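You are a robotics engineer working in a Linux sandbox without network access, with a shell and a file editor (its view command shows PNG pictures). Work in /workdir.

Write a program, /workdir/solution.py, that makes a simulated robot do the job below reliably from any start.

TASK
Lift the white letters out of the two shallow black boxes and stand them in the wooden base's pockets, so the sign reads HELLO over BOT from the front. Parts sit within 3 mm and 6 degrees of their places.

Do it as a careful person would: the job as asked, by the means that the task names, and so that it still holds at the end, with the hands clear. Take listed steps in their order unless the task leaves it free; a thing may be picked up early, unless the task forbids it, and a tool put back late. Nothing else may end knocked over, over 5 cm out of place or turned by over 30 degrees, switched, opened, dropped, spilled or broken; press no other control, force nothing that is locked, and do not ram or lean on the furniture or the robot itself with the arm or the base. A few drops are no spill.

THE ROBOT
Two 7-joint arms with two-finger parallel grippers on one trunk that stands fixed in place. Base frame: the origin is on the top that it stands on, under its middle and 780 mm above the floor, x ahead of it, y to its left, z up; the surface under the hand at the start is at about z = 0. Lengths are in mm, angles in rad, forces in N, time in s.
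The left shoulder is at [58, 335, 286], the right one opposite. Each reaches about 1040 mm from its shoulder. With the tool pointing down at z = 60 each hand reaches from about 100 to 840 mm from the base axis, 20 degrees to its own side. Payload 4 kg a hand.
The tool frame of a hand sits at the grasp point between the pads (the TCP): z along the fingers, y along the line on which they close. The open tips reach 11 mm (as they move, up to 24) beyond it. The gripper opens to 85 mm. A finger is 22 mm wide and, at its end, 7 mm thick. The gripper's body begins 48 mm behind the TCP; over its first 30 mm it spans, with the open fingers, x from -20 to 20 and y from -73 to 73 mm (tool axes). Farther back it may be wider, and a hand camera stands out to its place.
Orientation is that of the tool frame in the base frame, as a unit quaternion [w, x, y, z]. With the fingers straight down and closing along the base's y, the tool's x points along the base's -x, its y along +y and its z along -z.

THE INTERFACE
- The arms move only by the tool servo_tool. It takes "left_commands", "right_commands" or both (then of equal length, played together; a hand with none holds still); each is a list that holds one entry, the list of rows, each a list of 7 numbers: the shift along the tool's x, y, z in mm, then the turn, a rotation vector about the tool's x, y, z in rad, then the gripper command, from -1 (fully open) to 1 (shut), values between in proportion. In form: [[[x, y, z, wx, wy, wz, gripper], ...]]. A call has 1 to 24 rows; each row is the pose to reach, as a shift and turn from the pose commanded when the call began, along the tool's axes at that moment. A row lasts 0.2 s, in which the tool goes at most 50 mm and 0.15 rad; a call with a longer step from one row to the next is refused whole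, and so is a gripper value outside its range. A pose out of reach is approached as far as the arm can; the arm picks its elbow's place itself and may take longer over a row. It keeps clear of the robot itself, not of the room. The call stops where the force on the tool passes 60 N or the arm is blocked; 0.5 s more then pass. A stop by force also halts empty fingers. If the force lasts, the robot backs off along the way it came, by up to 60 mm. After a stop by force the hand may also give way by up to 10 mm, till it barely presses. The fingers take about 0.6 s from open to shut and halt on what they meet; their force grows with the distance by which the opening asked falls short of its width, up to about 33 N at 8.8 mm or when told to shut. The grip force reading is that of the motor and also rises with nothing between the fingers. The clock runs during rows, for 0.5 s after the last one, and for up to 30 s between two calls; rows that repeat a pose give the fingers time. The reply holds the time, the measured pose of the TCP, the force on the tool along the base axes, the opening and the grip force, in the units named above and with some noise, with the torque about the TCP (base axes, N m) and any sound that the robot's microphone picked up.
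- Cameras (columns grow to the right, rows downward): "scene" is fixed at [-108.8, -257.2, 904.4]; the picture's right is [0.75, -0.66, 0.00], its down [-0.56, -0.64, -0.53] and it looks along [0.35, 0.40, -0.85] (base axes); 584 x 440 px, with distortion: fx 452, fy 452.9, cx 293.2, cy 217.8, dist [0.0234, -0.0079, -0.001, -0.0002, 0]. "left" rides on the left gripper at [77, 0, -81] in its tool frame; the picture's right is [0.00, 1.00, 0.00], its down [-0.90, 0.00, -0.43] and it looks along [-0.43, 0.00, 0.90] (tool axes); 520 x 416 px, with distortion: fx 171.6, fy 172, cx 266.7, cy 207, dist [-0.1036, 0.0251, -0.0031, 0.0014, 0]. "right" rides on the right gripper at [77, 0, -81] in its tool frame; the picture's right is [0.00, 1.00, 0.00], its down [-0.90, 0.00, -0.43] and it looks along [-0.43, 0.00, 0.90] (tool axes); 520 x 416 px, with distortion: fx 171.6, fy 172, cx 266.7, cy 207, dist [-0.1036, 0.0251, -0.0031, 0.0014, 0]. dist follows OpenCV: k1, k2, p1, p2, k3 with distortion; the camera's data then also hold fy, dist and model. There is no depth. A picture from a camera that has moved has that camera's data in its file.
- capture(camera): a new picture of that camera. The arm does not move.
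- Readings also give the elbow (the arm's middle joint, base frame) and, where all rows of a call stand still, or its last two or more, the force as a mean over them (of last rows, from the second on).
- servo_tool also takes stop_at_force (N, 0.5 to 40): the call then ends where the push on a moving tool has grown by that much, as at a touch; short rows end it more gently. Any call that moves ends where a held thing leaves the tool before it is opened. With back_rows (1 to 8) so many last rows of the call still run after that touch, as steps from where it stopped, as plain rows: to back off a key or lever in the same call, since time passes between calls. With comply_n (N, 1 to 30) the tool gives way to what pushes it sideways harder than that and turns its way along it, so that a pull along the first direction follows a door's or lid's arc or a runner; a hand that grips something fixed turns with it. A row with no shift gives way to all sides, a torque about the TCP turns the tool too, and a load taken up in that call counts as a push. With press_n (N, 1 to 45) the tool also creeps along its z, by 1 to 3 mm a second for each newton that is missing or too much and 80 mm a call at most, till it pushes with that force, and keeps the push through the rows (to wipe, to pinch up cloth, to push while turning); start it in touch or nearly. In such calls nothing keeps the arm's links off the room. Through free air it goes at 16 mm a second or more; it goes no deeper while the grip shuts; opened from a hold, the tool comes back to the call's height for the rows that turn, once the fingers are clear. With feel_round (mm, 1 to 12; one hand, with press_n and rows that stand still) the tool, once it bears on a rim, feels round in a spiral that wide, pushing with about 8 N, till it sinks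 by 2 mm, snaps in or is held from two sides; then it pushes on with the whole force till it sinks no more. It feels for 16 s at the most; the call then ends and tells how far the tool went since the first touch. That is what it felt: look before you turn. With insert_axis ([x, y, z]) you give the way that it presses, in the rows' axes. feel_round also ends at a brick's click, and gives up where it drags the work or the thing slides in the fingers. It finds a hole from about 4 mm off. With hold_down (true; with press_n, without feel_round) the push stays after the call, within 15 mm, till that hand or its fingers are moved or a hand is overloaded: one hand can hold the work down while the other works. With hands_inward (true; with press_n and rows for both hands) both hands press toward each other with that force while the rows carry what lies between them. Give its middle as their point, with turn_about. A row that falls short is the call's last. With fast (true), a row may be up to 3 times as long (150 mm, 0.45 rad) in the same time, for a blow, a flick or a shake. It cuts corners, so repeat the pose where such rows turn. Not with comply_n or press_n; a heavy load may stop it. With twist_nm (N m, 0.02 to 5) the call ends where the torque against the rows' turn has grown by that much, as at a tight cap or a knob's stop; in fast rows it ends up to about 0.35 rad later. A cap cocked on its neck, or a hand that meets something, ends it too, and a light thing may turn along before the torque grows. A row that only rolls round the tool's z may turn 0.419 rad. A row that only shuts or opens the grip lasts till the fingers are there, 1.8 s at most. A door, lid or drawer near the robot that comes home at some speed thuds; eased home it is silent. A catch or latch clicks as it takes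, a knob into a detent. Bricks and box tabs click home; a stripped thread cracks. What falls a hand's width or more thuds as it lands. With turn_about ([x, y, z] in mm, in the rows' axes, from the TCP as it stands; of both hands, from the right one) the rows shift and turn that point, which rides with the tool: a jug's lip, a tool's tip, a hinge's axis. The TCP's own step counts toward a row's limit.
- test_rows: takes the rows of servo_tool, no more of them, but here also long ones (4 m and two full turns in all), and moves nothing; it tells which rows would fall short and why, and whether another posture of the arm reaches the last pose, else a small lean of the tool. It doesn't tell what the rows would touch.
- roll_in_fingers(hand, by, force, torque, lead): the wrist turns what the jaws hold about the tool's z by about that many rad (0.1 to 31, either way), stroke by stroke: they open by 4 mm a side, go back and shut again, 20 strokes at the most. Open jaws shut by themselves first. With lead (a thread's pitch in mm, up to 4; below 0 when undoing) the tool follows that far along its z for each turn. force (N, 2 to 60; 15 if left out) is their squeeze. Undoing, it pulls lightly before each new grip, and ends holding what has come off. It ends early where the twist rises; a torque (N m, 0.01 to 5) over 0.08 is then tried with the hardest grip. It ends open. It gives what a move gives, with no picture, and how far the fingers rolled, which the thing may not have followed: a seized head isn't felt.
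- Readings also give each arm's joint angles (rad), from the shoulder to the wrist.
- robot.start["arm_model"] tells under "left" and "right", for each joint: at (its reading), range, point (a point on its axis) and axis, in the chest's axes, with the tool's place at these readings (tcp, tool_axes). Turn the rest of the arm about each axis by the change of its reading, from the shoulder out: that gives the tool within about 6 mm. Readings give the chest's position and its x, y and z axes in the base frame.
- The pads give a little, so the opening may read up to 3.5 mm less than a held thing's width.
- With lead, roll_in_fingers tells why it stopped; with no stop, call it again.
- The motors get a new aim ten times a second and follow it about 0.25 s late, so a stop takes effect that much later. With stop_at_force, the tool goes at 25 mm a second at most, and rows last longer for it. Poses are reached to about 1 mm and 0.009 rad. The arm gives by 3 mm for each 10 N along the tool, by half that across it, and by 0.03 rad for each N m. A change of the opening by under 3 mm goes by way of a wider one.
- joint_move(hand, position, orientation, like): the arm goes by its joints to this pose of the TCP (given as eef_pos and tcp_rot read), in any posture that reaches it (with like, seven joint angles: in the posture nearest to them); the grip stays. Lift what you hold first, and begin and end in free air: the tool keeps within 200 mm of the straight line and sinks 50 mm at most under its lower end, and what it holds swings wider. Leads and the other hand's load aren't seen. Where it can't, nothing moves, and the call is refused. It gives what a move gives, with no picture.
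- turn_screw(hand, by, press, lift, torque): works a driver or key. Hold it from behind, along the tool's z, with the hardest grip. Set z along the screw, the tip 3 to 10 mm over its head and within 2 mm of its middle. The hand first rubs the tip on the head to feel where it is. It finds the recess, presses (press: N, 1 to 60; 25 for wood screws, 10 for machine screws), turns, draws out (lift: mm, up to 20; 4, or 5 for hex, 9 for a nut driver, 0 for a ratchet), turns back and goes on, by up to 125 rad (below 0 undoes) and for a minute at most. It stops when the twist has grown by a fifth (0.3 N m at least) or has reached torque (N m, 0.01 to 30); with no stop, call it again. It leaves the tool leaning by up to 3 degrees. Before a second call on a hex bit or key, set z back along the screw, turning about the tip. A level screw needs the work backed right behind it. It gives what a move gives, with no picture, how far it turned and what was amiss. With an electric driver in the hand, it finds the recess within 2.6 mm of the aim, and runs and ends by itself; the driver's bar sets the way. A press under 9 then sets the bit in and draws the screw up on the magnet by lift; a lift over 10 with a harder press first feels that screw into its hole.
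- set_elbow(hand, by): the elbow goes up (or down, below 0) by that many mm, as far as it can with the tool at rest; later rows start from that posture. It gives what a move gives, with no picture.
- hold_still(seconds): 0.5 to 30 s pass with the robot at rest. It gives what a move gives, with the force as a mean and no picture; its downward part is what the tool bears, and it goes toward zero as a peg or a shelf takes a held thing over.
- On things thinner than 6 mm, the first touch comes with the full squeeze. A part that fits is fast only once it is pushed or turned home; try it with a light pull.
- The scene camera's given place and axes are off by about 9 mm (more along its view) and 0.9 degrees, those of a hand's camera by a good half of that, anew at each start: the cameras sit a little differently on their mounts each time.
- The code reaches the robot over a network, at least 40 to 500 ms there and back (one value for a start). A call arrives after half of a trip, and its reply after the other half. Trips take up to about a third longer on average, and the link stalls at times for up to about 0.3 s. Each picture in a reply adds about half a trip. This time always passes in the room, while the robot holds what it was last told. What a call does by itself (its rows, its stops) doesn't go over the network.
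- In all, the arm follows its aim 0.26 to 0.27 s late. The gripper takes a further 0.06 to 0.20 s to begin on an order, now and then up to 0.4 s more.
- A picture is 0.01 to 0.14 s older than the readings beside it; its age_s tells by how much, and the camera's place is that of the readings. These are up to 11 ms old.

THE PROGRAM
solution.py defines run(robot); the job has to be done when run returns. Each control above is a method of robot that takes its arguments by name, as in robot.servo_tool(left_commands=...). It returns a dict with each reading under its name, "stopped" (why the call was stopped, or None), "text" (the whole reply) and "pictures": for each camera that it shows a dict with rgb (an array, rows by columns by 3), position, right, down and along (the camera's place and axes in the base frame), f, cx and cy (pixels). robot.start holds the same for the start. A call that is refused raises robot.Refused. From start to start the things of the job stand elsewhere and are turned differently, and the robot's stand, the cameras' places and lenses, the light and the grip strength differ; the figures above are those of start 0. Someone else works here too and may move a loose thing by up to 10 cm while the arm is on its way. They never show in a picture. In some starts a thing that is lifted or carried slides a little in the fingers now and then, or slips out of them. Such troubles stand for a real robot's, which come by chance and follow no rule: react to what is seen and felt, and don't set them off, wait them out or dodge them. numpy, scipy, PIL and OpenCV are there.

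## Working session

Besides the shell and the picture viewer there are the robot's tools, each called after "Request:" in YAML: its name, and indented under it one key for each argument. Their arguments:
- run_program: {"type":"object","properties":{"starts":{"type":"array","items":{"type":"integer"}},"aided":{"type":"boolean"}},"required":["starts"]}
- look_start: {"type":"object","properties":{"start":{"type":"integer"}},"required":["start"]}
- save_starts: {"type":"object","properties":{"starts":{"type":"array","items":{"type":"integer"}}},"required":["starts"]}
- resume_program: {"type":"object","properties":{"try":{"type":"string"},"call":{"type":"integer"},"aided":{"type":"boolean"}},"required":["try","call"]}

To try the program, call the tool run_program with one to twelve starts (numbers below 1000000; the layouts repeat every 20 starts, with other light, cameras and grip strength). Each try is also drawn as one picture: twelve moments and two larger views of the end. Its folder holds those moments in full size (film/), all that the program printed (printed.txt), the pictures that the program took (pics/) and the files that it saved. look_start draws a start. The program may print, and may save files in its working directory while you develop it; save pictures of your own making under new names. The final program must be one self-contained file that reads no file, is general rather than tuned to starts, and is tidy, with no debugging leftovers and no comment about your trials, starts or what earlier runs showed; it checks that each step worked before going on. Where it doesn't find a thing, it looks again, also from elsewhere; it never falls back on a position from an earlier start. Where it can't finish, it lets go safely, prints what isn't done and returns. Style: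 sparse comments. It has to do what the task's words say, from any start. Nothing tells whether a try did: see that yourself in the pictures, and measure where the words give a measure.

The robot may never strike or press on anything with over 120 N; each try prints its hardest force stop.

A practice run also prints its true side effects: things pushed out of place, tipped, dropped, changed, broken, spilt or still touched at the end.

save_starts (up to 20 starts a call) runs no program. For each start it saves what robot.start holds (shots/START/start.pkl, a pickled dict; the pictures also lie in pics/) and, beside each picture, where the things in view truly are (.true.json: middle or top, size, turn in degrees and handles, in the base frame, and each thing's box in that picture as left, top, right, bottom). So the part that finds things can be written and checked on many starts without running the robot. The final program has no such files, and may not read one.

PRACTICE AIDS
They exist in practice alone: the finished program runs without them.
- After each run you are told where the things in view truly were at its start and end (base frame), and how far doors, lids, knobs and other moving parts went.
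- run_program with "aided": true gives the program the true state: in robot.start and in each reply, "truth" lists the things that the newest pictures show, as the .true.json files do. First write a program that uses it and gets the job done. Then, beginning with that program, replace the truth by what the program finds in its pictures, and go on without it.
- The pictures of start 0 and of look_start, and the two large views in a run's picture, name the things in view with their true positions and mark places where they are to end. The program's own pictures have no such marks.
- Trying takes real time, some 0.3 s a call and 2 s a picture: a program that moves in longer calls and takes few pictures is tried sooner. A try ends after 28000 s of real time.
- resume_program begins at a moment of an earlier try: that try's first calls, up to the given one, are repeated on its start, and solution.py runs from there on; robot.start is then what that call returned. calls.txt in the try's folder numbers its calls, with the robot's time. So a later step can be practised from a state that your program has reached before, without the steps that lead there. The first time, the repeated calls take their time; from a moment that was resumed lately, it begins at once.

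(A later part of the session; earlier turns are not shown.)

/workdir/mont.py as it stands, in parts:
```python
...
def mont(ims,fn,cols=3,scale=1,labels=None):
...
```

```bash
cd /workdir && cat dev_aided.py && cat calbase.py cam.py mont.py
```

```text
import pickle
np.set_printoptions(precision=2,suppress=True,linewidth=200)
WIDTH=dict(H=56,E=50,L=47,O=61,B=55,T=56)
GRIPS=dict(H=(-17,17),E=(-6,-13,4),L=(-14,),O=(0,),B=(-2,-14,10),T=(0,-12,12))
SLOTS=[(k,-137+68.5*i,40.5,78) for i,k in enumerate('HELLO')]+[(k,-68.5+68.5*i,-42.7,23.5) for i,k in enumerate('BOT')]
def hand_points(w):
    tip=11+np.sqrt(57.15**2-(37.6-(OPEN-w)/2)**2)-43
    outline=[(w/2,tip,11),(w/2+7.5,tip,11),(w/2+8,tip-18,11),(w/2+14,tip-30,13),(w/2+31,tip-50,14),(71,-76,20),(45,-100,30)]
    pts=[]
    for a,b in zip(outline,outline[1:]):
        for t in np.linspace(0,1,4):
            y,z,x=np.array(a)*(1-t)+np.array(b)*t
            pts+=[(x*i,y*j,z) for i in(-1,-.5,0,.5,1) for j in(-1,1)]
    pts+=[(x,y,-48) for x in(-20,20) for y in (-40,-20,0,20,40)]
    pts+=[(r*np.cos(a),r*np.sin(a),z) for r,z in((40,-78),(42,-110),(50,-145),(50,-200)) for a in np.arange(12)*np.pi/6]
    pts+=[CAMERA_IN_TOOL+np.array(c)*22 for c in itertools.product((-1,0,1),repeat=3)]
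    return np.array(pts)
def clearance(P,cols):
    best=99.
    for pose,hx,hy,top in cols:
        q=apply(inverse(pose),P); d=np.c_[np.abs(q[:,0])-hx,np.abs(q[:,1])-hy,P[:,2]-top]
        best=min(best,(np.linalg.norm(np.maximum(d,0),axis=1)+np.minimum(d.max(1),0)).min())
    return best
def columns(k,pose):
    if k=='L': return [(pose@frame(position=(-14.4,0,0)),9,17,pose[2,3]+30),(pose,23.5,17,pose[2,3]-16)]
    return [(pose,WIDTH[k]/2,17,pose[2,3]+30)]
def run(robot):
    LOG=[]; last={'t':robot.start['truth']}
    arms={h:Arm(robot,h) for h in('left','right')}
    def snap(a,tag,**kw):
        r=robot.capture(camera=a.name); last['t']=r['truth']
        LOG.append(dict(tag=tag,hand=a.name,pic=r['pictures'][a.name],truth=r['truth'],pose=a.pose,width=a.width,**kw))
    def letters():
        return [(t['name'][-1].upper(),frame(rz(t['yaw']),t['centre']),t['tilt']) for t in last['t'] if t['size'][1]==34]
    def rep(a,tag): print(tag,a.name,a.pose[:3,3],'err',a.pose[:3,3]-a.aim[:3,3],a.joints,a.posture(a.aim) is not None and round(np.abs(a.posture(a.aim)-a.joints).max(),2),a.width,a.force,a.stopped)
    def park(a):
        if a.parked: return
        a.move(at_height(a.aim,max(a.aim[2,3],230)),a.beside_shoulder(0,200,320,0),a.beside_shoulder(55,180,340,10),a.beside_shoulder(100,200,340,100),opening=OPEN); a.parked=True; rep(a,'park')
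    def use(a):
        for b in arms.values():
            if b is not a: park(b)
        if a.parked:
            a.move(a.beside_shoulder(55,180,340,10),a.beside_shoulder(0,200,320,0)); a.parked=False; rep(a,'unpark')
    try:
        for a in arms.values(): a.move(at_height(a.aim,380))
        for a in arms.values():
            ok=a.swing(frame(pointing_down(0),[260,a.side*230,340])); rep(a,'high %s'%ok); snap(a,'high')
        b=[t for t in last['t'] if t['name']=='stepped sign base'][0]; base=frame(rz(b['yaw']),[b['centre'][0],b['centre'][1]-.9,0])
        def look(a,target,side,dist,z,lean,tag):
            R=pointing_down(side,lean); cam=np.array([*target[:2],z])+rz(side)@[dist,0,0]
            P=frame(R,cam-R@CAMERA_IN_TOOL)
            if a.posture(P) is None: print('no view',tag,side); return
            a.move(P); rep(a,tag); snap(a,tag); a.straighten()
        for a in (arms['right'],arms['left']):
            use(a)
            c=np.mean([p[:3,3] for k,p,_ in letters() if (p[1,3]-base[1,3])*a.side>0],0)
            az=heading(c-a.shoulder)
            for d in (80,0,-80): look(a,c,az+a.side*d,110,262,-10,'box')
            for side in (0,-90,-150): look(a,base[:3,3],a.side*side,50,262,0,'base')
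        todo=letters(); placed=[]; depth=5.
        slots=list(range(8))
        while slots:
            row=[s for s in slots if s<5] or slots
            cands=[]
            for s in row:
                kind,sx,sy,sz=SLOTS[s]; goal=base@frame(position=(sx,sy,sz-depth+30))
                for i,(k,pose,_) in enumerate(todo):
                    if k!=kind: continue
                    for a in arms.values():
                        for flip,(gi,gx),lean,half in itertools.product((0,180),enumerate(GRIPS[k]),range(-24,41,4),(0,180) if k in 'HOT' else (0,)):
                            G=frame(pointing_down(flip,lean),(gx,0,26 if s<5 else 29))
                            pick,put=pose@G,goal@frame(rz(half))@G
                            cost=abs(lean)*(1 if lean>0 else 1.5)+2*gi+(12 if a.side*(pose[1,3]-base[1,3])<0 else 0)+(8 if a.parked else 0)+.02*abs(put[1,3]-pick[1,3])
                            cands.append((cost,s,i,a,pick,put,lean,gx))
            cands.sort(key=lambda c:c[0]); best=None
            fixed=[(base@frame(position=(0,41,0)),180,36,78),(base,180,77,24)]+[c for k,p in placed for c in columns(k,p)]
            for cost,s,i,a,pick,put,lean,gx in cands:
                if best and cost>best[0]: break
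                qs=[a.posture(P) for P in (pick,at_height(pick,208),put,at_height(put,208))]
                if any(q is None for q in qs): continue
                cols=fixed+[c for j,(k,p,_) in enumerate(todo) if j!=i for c in columns(k,p)]
                c1=clearance(apply(pick,hand_points(48)),cols); c2=clearance(apply(put,hand_points(41)),cols)
                q=apply(inverse(base),np.r_[apply(pick,hand_points(48)),apply(put,hand_points(48))]); c3=(138+.36*q[:,2]-q[:,1]).min()
                cost+=3*max(0,10-c1)+max(0,10-c2)+max(0,25-c3)+8*max(0,max(abs(q[6]) for q in qs)-1.6)+(500 if min(c1,c2,c3)<.5 else 0)
                if not best or cost<best[0]: best=(cost,s,i,a,pick,put,lean,gx,c1,c2,c3)
            cost,s,i,a,pick,put,lean,gx,*cl=best; k,pose,_=todo[i]
            print('== slot',s,k,a.name,'lean',lean,'gx',gx,'cost',round(cost),np.array(cl))
            use(a)
            a.move(at_height(a.aim,208),at_height(pick,208),opening=48); rep(a,'above'); a.straighten()
            a.move(at_height(pick,135)); snap(a,'hover',kind=k,letter=pose)
            now=min((l for l in letters() if l[0]==k),key=lambda l:apart(l[1],pose)[0])
            if apart(now[1],pose)[0]>2: print('moved',now[1][:3,3]-pose[:3,3]); todo[i]=now; continue
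            ok=a.move(pick,stop_at_force=6); rep(a,'down'); snap(a,'around',kind=k,letter=pose)
            now=min((l for l in letters() if l[0]==k),key=lambda l:apart(l[1],pose)[0])
            if apart(now[1],pose)[0]>2: print('moved late',now[1][:3,3]-pose[:3,3]); todo[i]=now; a.move(at_height(pick,208)); continue
            a.grip(SHUT); rep(a,'shut'); snap(a,'shut',kind=k)
            ok=a.move(at_height(pick,208),step=30); rep(a,'lift')
            if ok: ok=a.move(at_height(put,208),step=30); rep(a,'carry')
            if ok: a.straighten(); ok=a.move(shifted(put,UP*20),step=30)
            snap(a,'held',kind=k)
            now=min((l for l in letters() if l[0]==k),key=lambda l:apart(l[1],a.pose)[0])
            exp=a.pose@inverse(pick)@pose
            print('held',now[1][:3,3]-exp[:3,3],now[2],a.width)
            slots.remove(s); todo.pop(i)
            if not ok or a.width<25:
                print('LOST',[t for t in last['t'] if t['size'][1]==34]); a.move(at_height(a.aim,220),opening=OPEN); snap(a,'lost'); continue
            d=now[1][:3,3]-exp[:3,3]
            if np.linalg.norm(d)>1.5: put=shifted(put,-d)
            a.move(shifted(put,-UP*5),stop_at_force=6,step=10); rep(a,'seat'); print('   z vs plan',a.pose[2,3]-put[2,3])
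            snap(a,'seat',kind=k)
            a.grip(41); rep(a,'open'); a.move(shifted(a.aim,UP*45),step=15); rep(a,'up'); snap(a,'placed',kind=k)
            now=min((l for l in letters() if l[0]==k),key=lambda l:apart(l[1],put)[0])
            print('placed',k,apply(inverse(base),now[1][:3,3]),heading(now[1][:3,0]),now[2]); placed.append(now[:2])
        for a in arms.values():
            if not a.parked:
                a.move(at_height(a.aim,230),opening=OPEN)
                for side in (-90,-150): look(a,base[:3,3],a.side*side,100,290,0,'end')
            park(a)
    finally:
        pickle.dump(LOG,open('log.pkl','wb'))
import pickle,sys
from cam import *
from kin import rot,log
from mont import mont
from scipy.optimize import least_squares
np.set_printoptions(precision=2,suppress=True,linewidth=200)
names=['ys','zf','zb','yb','yf','dw','ch']+['c%d'%i for i in range(8)]+['w%d'%i for i in range(8)]+['hx','y0','y1']
g0=np.array([5,23,78,40.5,-43,35,2.5, -138,-69,0,69,138,-70,0,69, 58,52,48,48,47,53,47,23, 180,-77,77],float)
def rects(g):
    ys,zf,zb,yb,yf,dw,ch=g[:7]; c=g[7:15]; w=g[15:23]; hx,y0,y1=g[23:]
    R=[(-hx,hx,ys,y1,zb,1),(-hx,hx,y0,ys,zf,1)]
    for i in range(8):
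        y,z=(yb,zb) if i<5 else (yf,zf)
        R.append((c[i]-w[i]/2,c[i]+w[i]/2,y-dw/2,y+dw/2,z-ch,-1))
    return R
NS=None
def samples(g):
    P=[];N=[];I=[]
    for k,((x0,x1,y0,y1,z,s),r0) in enumerate(zip(rects(g),rects(g0))):
        C=np.array([[x0,y0,z],[x1,y0,z],[x1,y1,z],[x0,y1,z]])
        for e,n in enumerate(([0,-1,0],[1,0,0],[0,1,0],[-1,0,0])):
            if k==1 and e==2: continue
            l=r0[1]-r0[0] if e%2==0 else r0[3]-r0[2]
            t=np.linspace(5/l,1-5/l,max(2,int(l/5)))[:,None]
            P.append(C[e]*(1-t)+C[(e+1)%4]*t); N.append(np.tile(np.array(n)*s,(len(t),1))); I+= [k]*len(t)
    return np.vstack(P),np.vstack(N).astype(float),np.array(I)
def camp(p,d):
    R,c=cam_of(p); return rot(d[3:6]).T@R, c+R.T@d[:3]
def measure(img,uv,n,rng):
    t=np.arange(-rng-1,rng+1.01,.5); tan=np.c_[-n[:,1],n[:,0]]
    prof=0
    for o in (-1,0,1):
        q=(uv[:,None]+n[:,None]*t[None,:,None]+o*tan[:,None]).astype(np.float32)
        prof=prof+cv2.remap(img,q[...,0],q[...,1],cv2.INTER_CUBIC)/3
    gr=-(prof[:,2:]-prof[:,:-2]); t=t[1:-1]
    k=np.argmax(gr[:,1:-1],1)+1; i=np.arange(len(k)); a,b,c=gr[i,k-1],gr[i,k],gr[i,k+1]
    return t[k]+.5*np.clip((a-c)/(2*(a-2*b+c)-1e-9),-1,1),b
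def fit(views,b,free,show=None,g=g0.copy()):
    hands=sorted({h for h,_ in views}); 
    x=np.r_[np.zeros(7*len(hands)),0,0,0,0,g[free]]
    def un(x):
        gg=g.copy(); gg[free]=x[7*len(hands)+4:]; o=x[7*len(hands):][:4]
        R=rot([0,0,-np.pi/2+o[2]/200]); P,N,I=samples(gg)
        return P@R.T+[b[0]+o[0],b[1]+o[1],o[3]],N@R.T,I,{h:x[7*i:7*i+7]/[1,1,1,200,200,200,1] for i,h in enumerate(hands)},gg
    imgs=[cv2.GaussianBlur(p['rgb'][...,0].astype(np.float32)-p['rgb'][...,2],(0,0),.6) for _,p in views]
    for rng in (12,10,6,4,3,2,2):
        P,N,I,D,gg=un(x); M=[]
        for (h,p),img in zip(views,imgs):
            R,c=camp(p,D[h]); uv=project(p,P,R,c); T=np.cross(N,[0,0,1]); t=project(p,P+T,R,c)-uv; t/=np.linalg.norm(t,axis=1)[:,None]+1e-9
            n=np.c_[-t[:,1],t[:,0]]; n*=np.sign(((project(p,P+N,R,c)-uv)*n).sum(1))[:,None]
            v=c-P; dist=np.linalg.norm(v,axis=1)
            ok=(uv[:,0]>15)&(uv[:,0]<505)&(uv[:,1]>15)&(uv[:,1]<240)&(v[:,2]/dist>.6)&(((P-c)@R.T)[:,2]>.5*dist)
            hx=c[0]+(P[:,0]-c[0])*(c[2]-78)/(c[2]-P[:,2]); ok&=~((P[:,2]<40)&(hx>b[0]-6))
            if rng<=3: ok&=(I<2)|((N*v).sum(1)/dist<.1)|((N*v).sum(1)/dist>.3)
            idx=np.flatnonzero(ok); off,s=measure(img,uv[idx],n[idx],rng); k=s>6; idx=idx[k]
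            M.append((idx,uv[idx]+n[idx]*off[k,None],n[idx]))
        def res(x,split=False):
            P,N,I,D,gg=un(x); r=[]
            for (h,p),(idx,m,n) in zip(views,M): r.append(((project(p,P[idx],*camp(p,D[h]))-m)*n).sum(1)+D[h][6])
            if split: return r
            pr=x*np.r_[np.tile([.02]*6+[.3],len(hands)),.01,.01,.01,ZP,np.zeros(len(free))]
            return np.concatenate(r+[pr,(x[7*len(hands)+4:]-g[free])*(.02 if rng<6 else 10)])
        x=least_squares(res,x,loss='soft_l1' if rng>3 else 'cauchy',f_scale=max(.3,rng/6),max_nfev=8).x
    r=res(x,True); print('med',np.array([np.median(np.abs(a)) for a in r]))
    P,N,I,D,gg=un(x)
    for h in D: print(h,D[h][:3],np.degrees(D[h][3:6]),D[h][6])
    print('base off',x[7*len(hands):][:4]); print({names[i]:round(float(gg[i]),2) for i in free})
    if show:
        ims=[]
        for (h,p),(idx,m,n),rr in list(zip(views,M,r))[::show]:
            im=cv2.resize(p['rgb'][:260],None,fx=2,fy=2)
            for q,e,nn in zip(m,rr,n): cv2.line(im,tuple(np.round(q*2+.5).astype(int)),tuple(np.round((q+nn*e*10)*2+.5).astype(int)),(0,255,0))
            ims.append(im)
        mont(ims[:4],'v/a.png',cols=2)
    return D,gg
ZP=100
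if __name__=='__main__':
    L=pickle.load(open('runs/004_start10/log.pkl','rb'))
    V=[(h,r['pictures'][h]) for t,h,r in L if t=='base']
    free=[i for i in range(26) if names[i] not in('zb',)]
    D,g=fit(V,(215,-70),free,show=7)
    pickle.dump(D,open('D10.pkl','wb'))
    for h in ('left','right'): fit([v for v in V if v[0]==h],(215,-70),free,g=g)
    L=pickle.load(open('runs/003_start17/log.pkl','rb'))
    V=[(h,r['pictures'][h]) for t,h,r in L if t=='base' and h=='left']
    D,_=fit(V,(315,80),free,g=g); pickle.dump(D,open('D17.pkl','wb'))
import numpy as np, cv2
def cam_of(p):
    R=np.array([p['right'],p['down'],p['along']],float); U,_,V=np.linalg.svd(R); R=U@V
    return R,np.array(p['position'],float)
def project(p,X,R=None,c=None):
    if R is None: R,c=cam_of(p)
    Y=(X-c)@R.T; z=np.maximum(Y[...,2],1e-3); x=Y[...,0]/z; y=Y[...,1]/z
    k1,k2,p1,p2,k3=p['dist']; r2=x*x+y*y; d=1+r2*(k1+r2*(k2+r2*k3))
    return np.stack([p['f']*(x*d+2*p1*x*y+p2*(r2+2*x*x))+p['cx'],p['fy']*(y*d+p1*(r2+2*y*y)+2*p2*x*y)+p['cy']],-1)
def rays(p,uv,R=None):
    if R is None: R,c=cam_of(p)
    K=np.array([[p['f'],0,p['cx']],[0,p['fy'],p['cy']],[0,0,1]])
    n=cv2.undistortPointsIter(np.array(uv,float).reshape(-1,1,2),K,np.array(p['dist']),None,None,(3,40,1e-8)).reshape(-1,2)
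    d=np.c_[n,np.ones(len(n))]@R
    return d/np.linalg.norm(d,axis=1)[:,None]
import cv2,numpy as np
def mont(ims,fn,cols=3,scale=1,labels=None):
    ims=[cv2.resize(np.ascontiguousarray(i),None,fx=scale,fy=scale,interpolation=cv2.INTER_CUBIC) if scale!=1 else np.ascontiguousarray(i).copy() for i in ims]
    h=max(i.shape[0] for i in ims); w=max(i.shape[1] for i in ims)
    rows=(len(ims)+cols-1)//cols
    W=np.zeros((h*rows,w*cols,3),np.uint8)
    for k,i in enumerate(ims):
        if i.ndim==2: i=np.dstack([i]*3)
        i=np.ascontiguousarray(i)
        if labels: cv2.putText(i,str(labels[k]),(3,14),cv2.FONT_HERSHEY_SIMPLEX,0.45,(255,255,0),1)
        W[h*(k//cols):h*(k//cols)+i.shape[0],w*(k%cols):w*(k%cols)+i.shape[1]]=i
    cv2.imwrite(fn,W[:,:,::-1])
```

```bash
cd /workdir && cat > t.py <<'E'
import pickle,numpy as np
from mont import mont
L=pickle.load(open('runs/005_start7/log.pkl','rb'))
for i,l in enumerate(L): print(i,l['tag'],l['hand'],l.get('kind'),np.round(l['pose'][:3,3]),round(l['width'],1), l['pic'].get('age_s'))
print(L[0]['pic'].keys())
mont([l['pic']['rgb'] for l in L[:12]],'v/a.png',cols=3,labels=[str(i)+l['tag']+l['hand'] for i,l in enumerate(L[:12])])
for t in L[0]['truth']: print(t)
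E
python3 t.py
```

```text
0 high left None [260. 230. 340.] 85.0 0.107
1 high right None [ 260. -230.  340.] 85.3 0.089
2 box right None [ 344. -211.  195.] 85.3 0.105
3 box right None [ 348. -186.  196.] 85.3 0.119
4 box right None [ 323. -175.  196.] 85.3 0.109
5 base right None [288. 128. 181.] 85.3 0.089
6 base right None [315. 102. 182.] 85.3 0.103
7 base right None [338. 116. 181.] 85.3 0.092
8 box left None [292. 503. 197.] 85.0 0.118
9 box left None [315. 495. 196.] 85.0 0.117
10 box left None [312. 470. 196.] 85.0 0.087
11 base left None [290. 131. 178.] 85.0 0.088
12 base left None [315. 156. 181.] 85.0 0.115
13 base left None [339. 144. 181.] 85.0 0.114
14 hover left E [247. 505. 136.] 48.4 0.095
15 around left E [247. 503.  90.] 48.4 0.096
16 shut left E [247. 502.  91.] 34.0 0.088
17 held left E [353. 205. 149.] 34.0 0.116
18 seat left E [355. 203. 125.] 34.0 0.087
19 placed left E [354. 203. 170.] 41.4 0.088
20 hover left L [341. 455. 133.] 48.2 0.095
21 around left L [341. 457.  90.] 48.2 0.12
22 shut left L [341. 457.  91.] 33.9 0.115
23 held left L [354. 144. 148.] 33.9 0.119
24 seat left L [356. 143. 124.] 33.9 0.114
25 placed left L [357. 144. 170.] 40.9 0.101
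26 hover left O [279. 427. 138.] 47.6 0.117
27 around left O [278. 428.  92.] 47.6 0.119
28 shut left O [278. 428.  93.] 33.9 0.09
29 held left O [355.  -9. 149.] 33.9 0.104
30 seat left O [356.  -9. 126.] 33.9 0.102
31 placed left O [356. -10. 172.] 41.0 0.09
32 hover right L [ 284. -149.  135.] 47.8 0.102
33 around right L [ 285. -148.   92.] 47.8 0.097
34 shut right L [ 285. -148.   93.] 34.6 0.102
35 held right L [359.  74. 151.] 34.6 0.114
36 seat right L [358.  75. 135.] 34.6 0.105
37 placed right L [359.  74. 179.] 40.9 0.116
38 hover right H [ 352. -234.  134.] 48.1 0.119
39 around right H [ 353. -232.   90.] 48.1 0.1
40 shut right H [ 353. -232.   90.] 34.0 0.115
41 held right H [356. 249. 150.] 34.0 0.101
42 seat right H [356. 249. 132.] 34.0 0.106
43 placed right H [356. 249. 176.] 41.7 0.107
44 hover right O [ 362. -142.  135.] 48.0 0.099
45 around right O [ 363. -142.   93.] 48.0 0.094
46 shut right O [ 364. -142.   93.] 33.9 0.089
47 held right O [272. 128.  97.] 33.9 0.106
48 seat right O [272. 129.  73.] 33.9 0.095
49 placed right O [272. 128. 117.] 41.1 0.115
50 hover right B [ 304. -242.  135.] 48.0 0.091
51 around right B [ 306. -241.   96.] 48.0 0.095
52 shut right B [ 306. -241.   96.] 34.2 0.091
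53 held right B [272. 199.  97.] 34.2 0.091
54 seat right B [272. 200.  76.] 34.2 0.113
55 placed right B [273. 199. 118.] 41.1 0.107
56 hover left T [320. 541. 136.] 48.5 0.117
57 around left T [318. 540.  96.] 48.5 0.098
58 shut left T [318. 540.  96.] 34.0 0.103
59 held left T [274.  60.  99.] 34.0 0.119
60 seat left T [273.  61.  76.] 34.0 0.107
61 placed left T [272.  62. 121.] 40.7 0.094
62 end left None [315. 106. 208.] 85.0 0.105
63 end left None [295. 117. 209.] 85.0 0.119
dict_keys(['position', 'right', 'down', 'along', 'f', 'cx', 'cy', 'fy', 'dist', 'model', 'age_s', 'rgb'])
{'name': 'letter h', 'centre': [369.0, -230.0, 66.0], 'size': [57.0, 34.0, 60.0], 'yaw': 9.0, 'tilt': 0, 'foot_top_z': [36.0, 96.0]}
{'name': 'letter e', 'centre': [244.0, 507.0, 66.0], 'size': [50.0, 34.0, 60.0], 'yaw': 114.0, 'tilt': 0, 'foot_top_z': [36.0, 96.0]}
{'name': 'letter l', 'centre': [284.0, -162.0, 66.0], 'size': [47.0, 34.0, 60.0], 'yaw': -78.0, 'tilt': 0, 'foot_top_z': [36.0, 96.0]}
{'name': 'letter l', 'centre': [354.0, 462.0, 66.0], 'size': [47.0, 34.0, 60.0], 'yaw': 25.0, 'tilt': 0, 'foot_top_z': [36.0, 96.0]}
{'name': 'letter o', 'centre': [279.0, 428.0, 66.0], 'size': [61.0, 34.0, 60.0], 'yaw': -63.0, 'tilt': 0, 'foot_top_z': [36.0, 96.0]}
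{'name': 'letter b', 'centre': [305.0, -245.0, 66.0], 'size': [55.0, 34.0, 60.0], 'yaw': -75.0, 'tilt': 0, 'foot_top_z': [36.0, 96.0]}
{'name': 'letter o', 'centre': [363.0, -142.0, 66.0], 'size': [61.0, 34.0, 60.0], 'yaw': 12.0, 'tilt': 0, 'foot_top_z': [36.0, 96.0]}
{'name': 'letter t', 'centre': [318.0, 540.0, 66.0], 'size': [56.0, 34.0, 60.0], 'yaw': -69.0, 'tilt': 0, 'foot_top_z': [36.0, 96.0]}
{'name': 'stepped sign base', 'centre': [315.0, 130.0, 39.0], 'size': [360.0, 154.0, 78.0], 'yaw': -90.0, 'tilt': 0, 'foot_top_z': [0.0, 78.0]}
{'name': 'letter r', 'centre': [641.0, -154.0, 72.0], 'size': [57.0, 40.0, 60.0], 'yaw': -101.0, 'tilt': 0, 'foot_top_z': [42.0, 102.0]}
{'name': 'letter a', 'centre': [640.0, -214.0, 72.0], 'size': [64.0, 40.0, 60.0], 'yaw': -11.0, 'tilt': 0, 'foot_top_z': [42.0, 102.0]}
{'name': 'shallow letter box', 'centre': [334.0, -194.0, 33.0], 'size': [190.0, 185.0, 66.0], 'yaw': -76.0, 'tilt': 0, 'foot_top_z': [0.0, 66.0]}
{'name': 'sign leaflet', 'centre': [550.0, 335.0, 133.0], 'size': [420.0, 193.0, 265.0], 'yaw': -90.0, 'tilt': 0, 'foot_top_z': [0.0, 265.0]}
{'name': 'capital letter s', 'centre': [692.0, -168.0, 72.0], 'size': [53.0, 40.0, 60.0], 'yaw': -105.0, 'tilt': 0, 'foot_top_z': [42.0, 102.0]}
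{'name': 'letter w', 'centre': [659.0, -284.0, 72.0], 'size': [76.0, 40.0, 60.0], 'yaw': -101.0, 'tilt': 0, 'foot_top_z': [42.0, 102.0]}
{'name': 'shallow letter box', 'centre': [299.0, 484.0, 33.0], 'size': [190.0, 185.0, 66.0], 'yaw': -66.0, 'tilt': 0, 'foot_top_z': [0.0, 66.0]}
```

View /workdir/v/a.png

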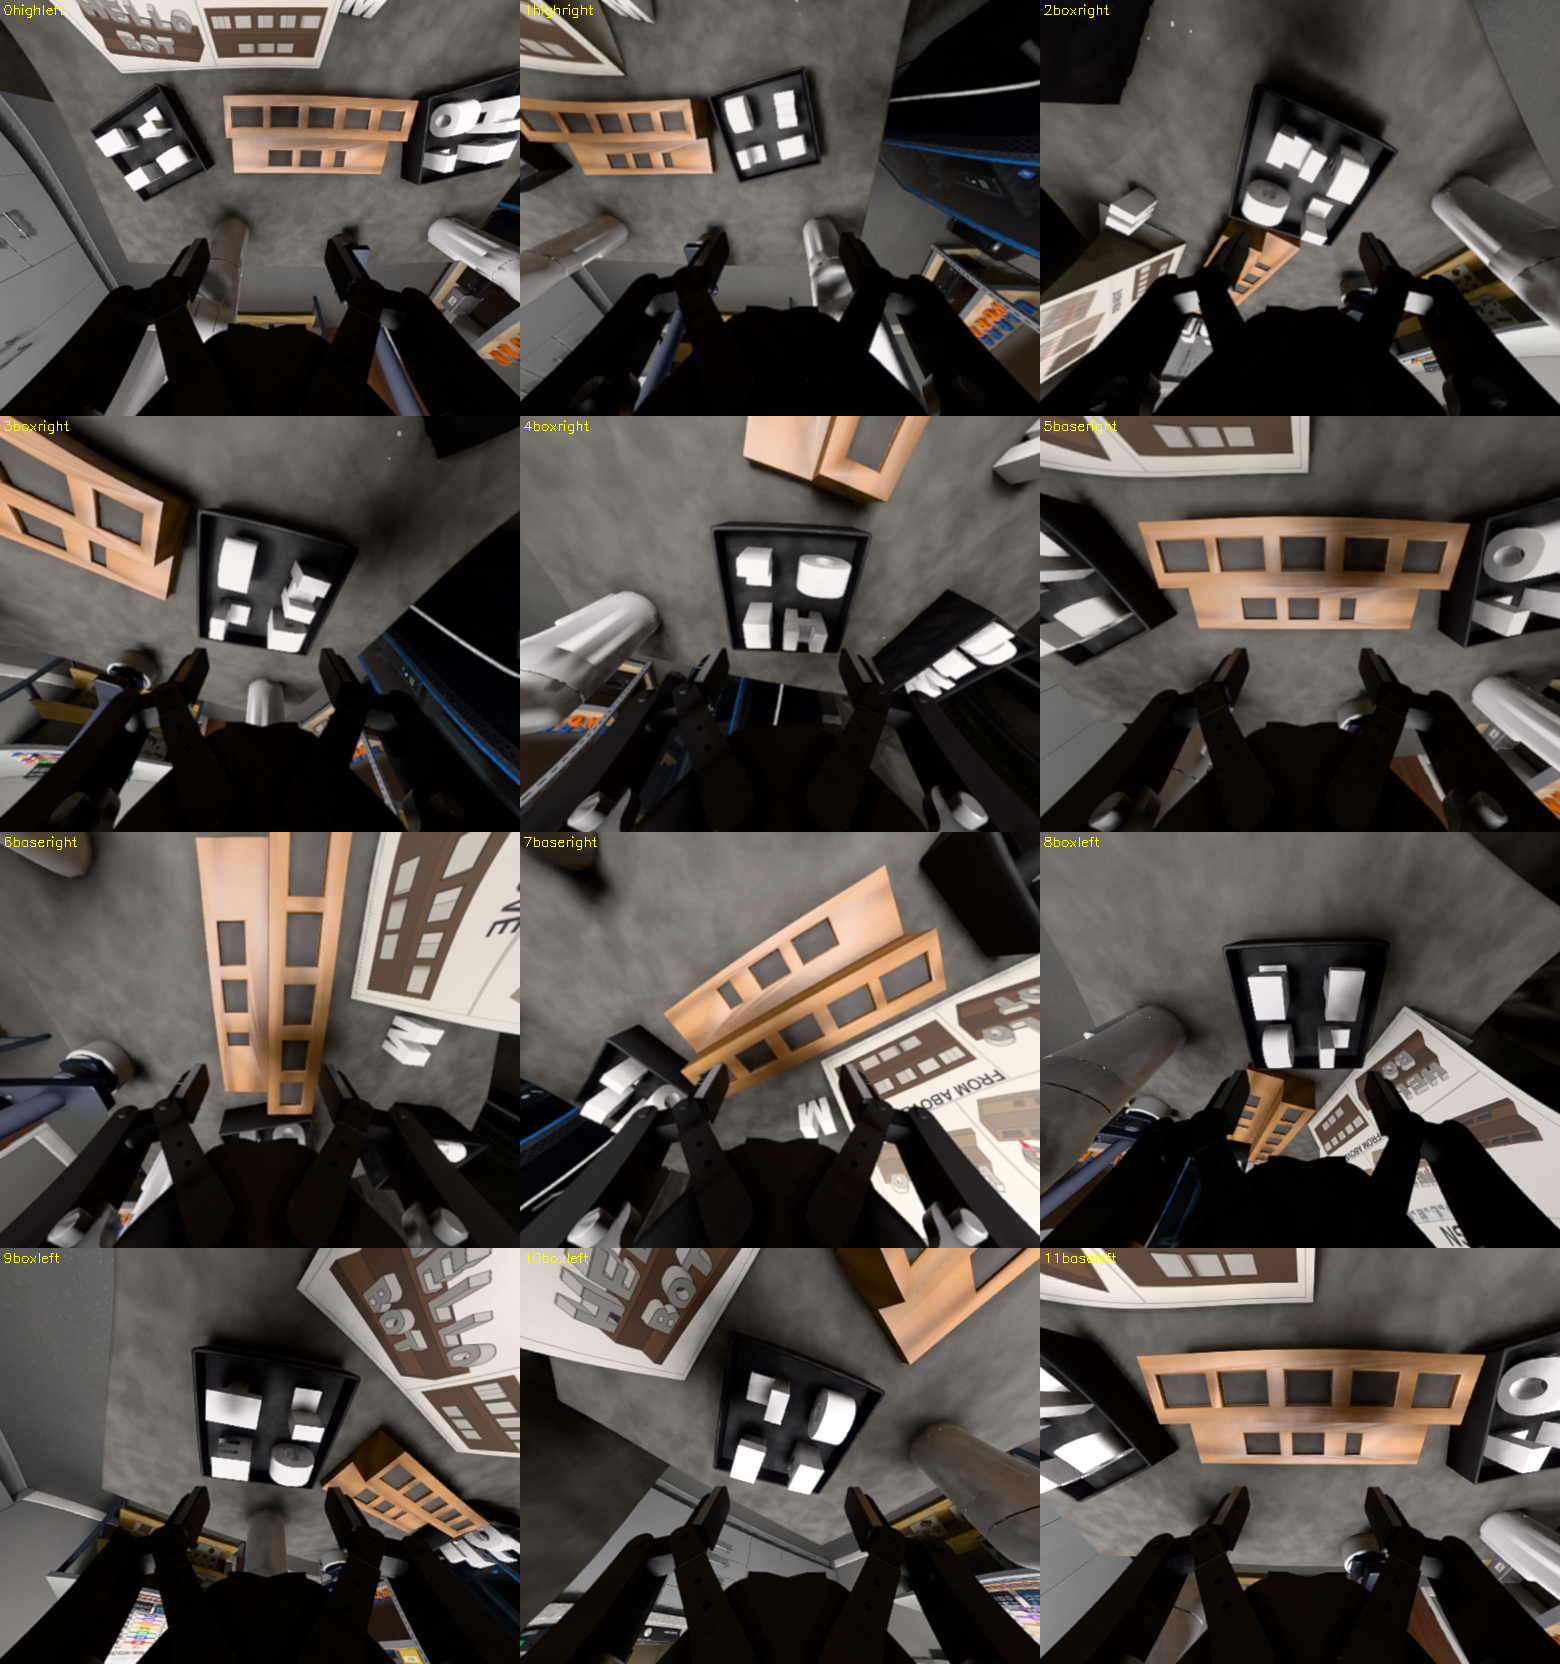

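```bash
cd /workdir && cat > t.py <<'E'
import pickle,numpy as np
from mont import mont
L=pickle.load(open('runs/005_start7/log.pkl','rb'))
idx=[14,15,17,19,20,21,23,25,26,27,29,31,38,39,41,43,50,51,53,55,56,57,59,61]
mont([L[i]['pic']['rgb'][20:330,60:460] for i in idx],'v/a.png',cols=4,labels=[str(i)+L[i]['tag']+L[i]['kind'] for i in idx])
E
python3 t.py
```

```text
(no output)
```

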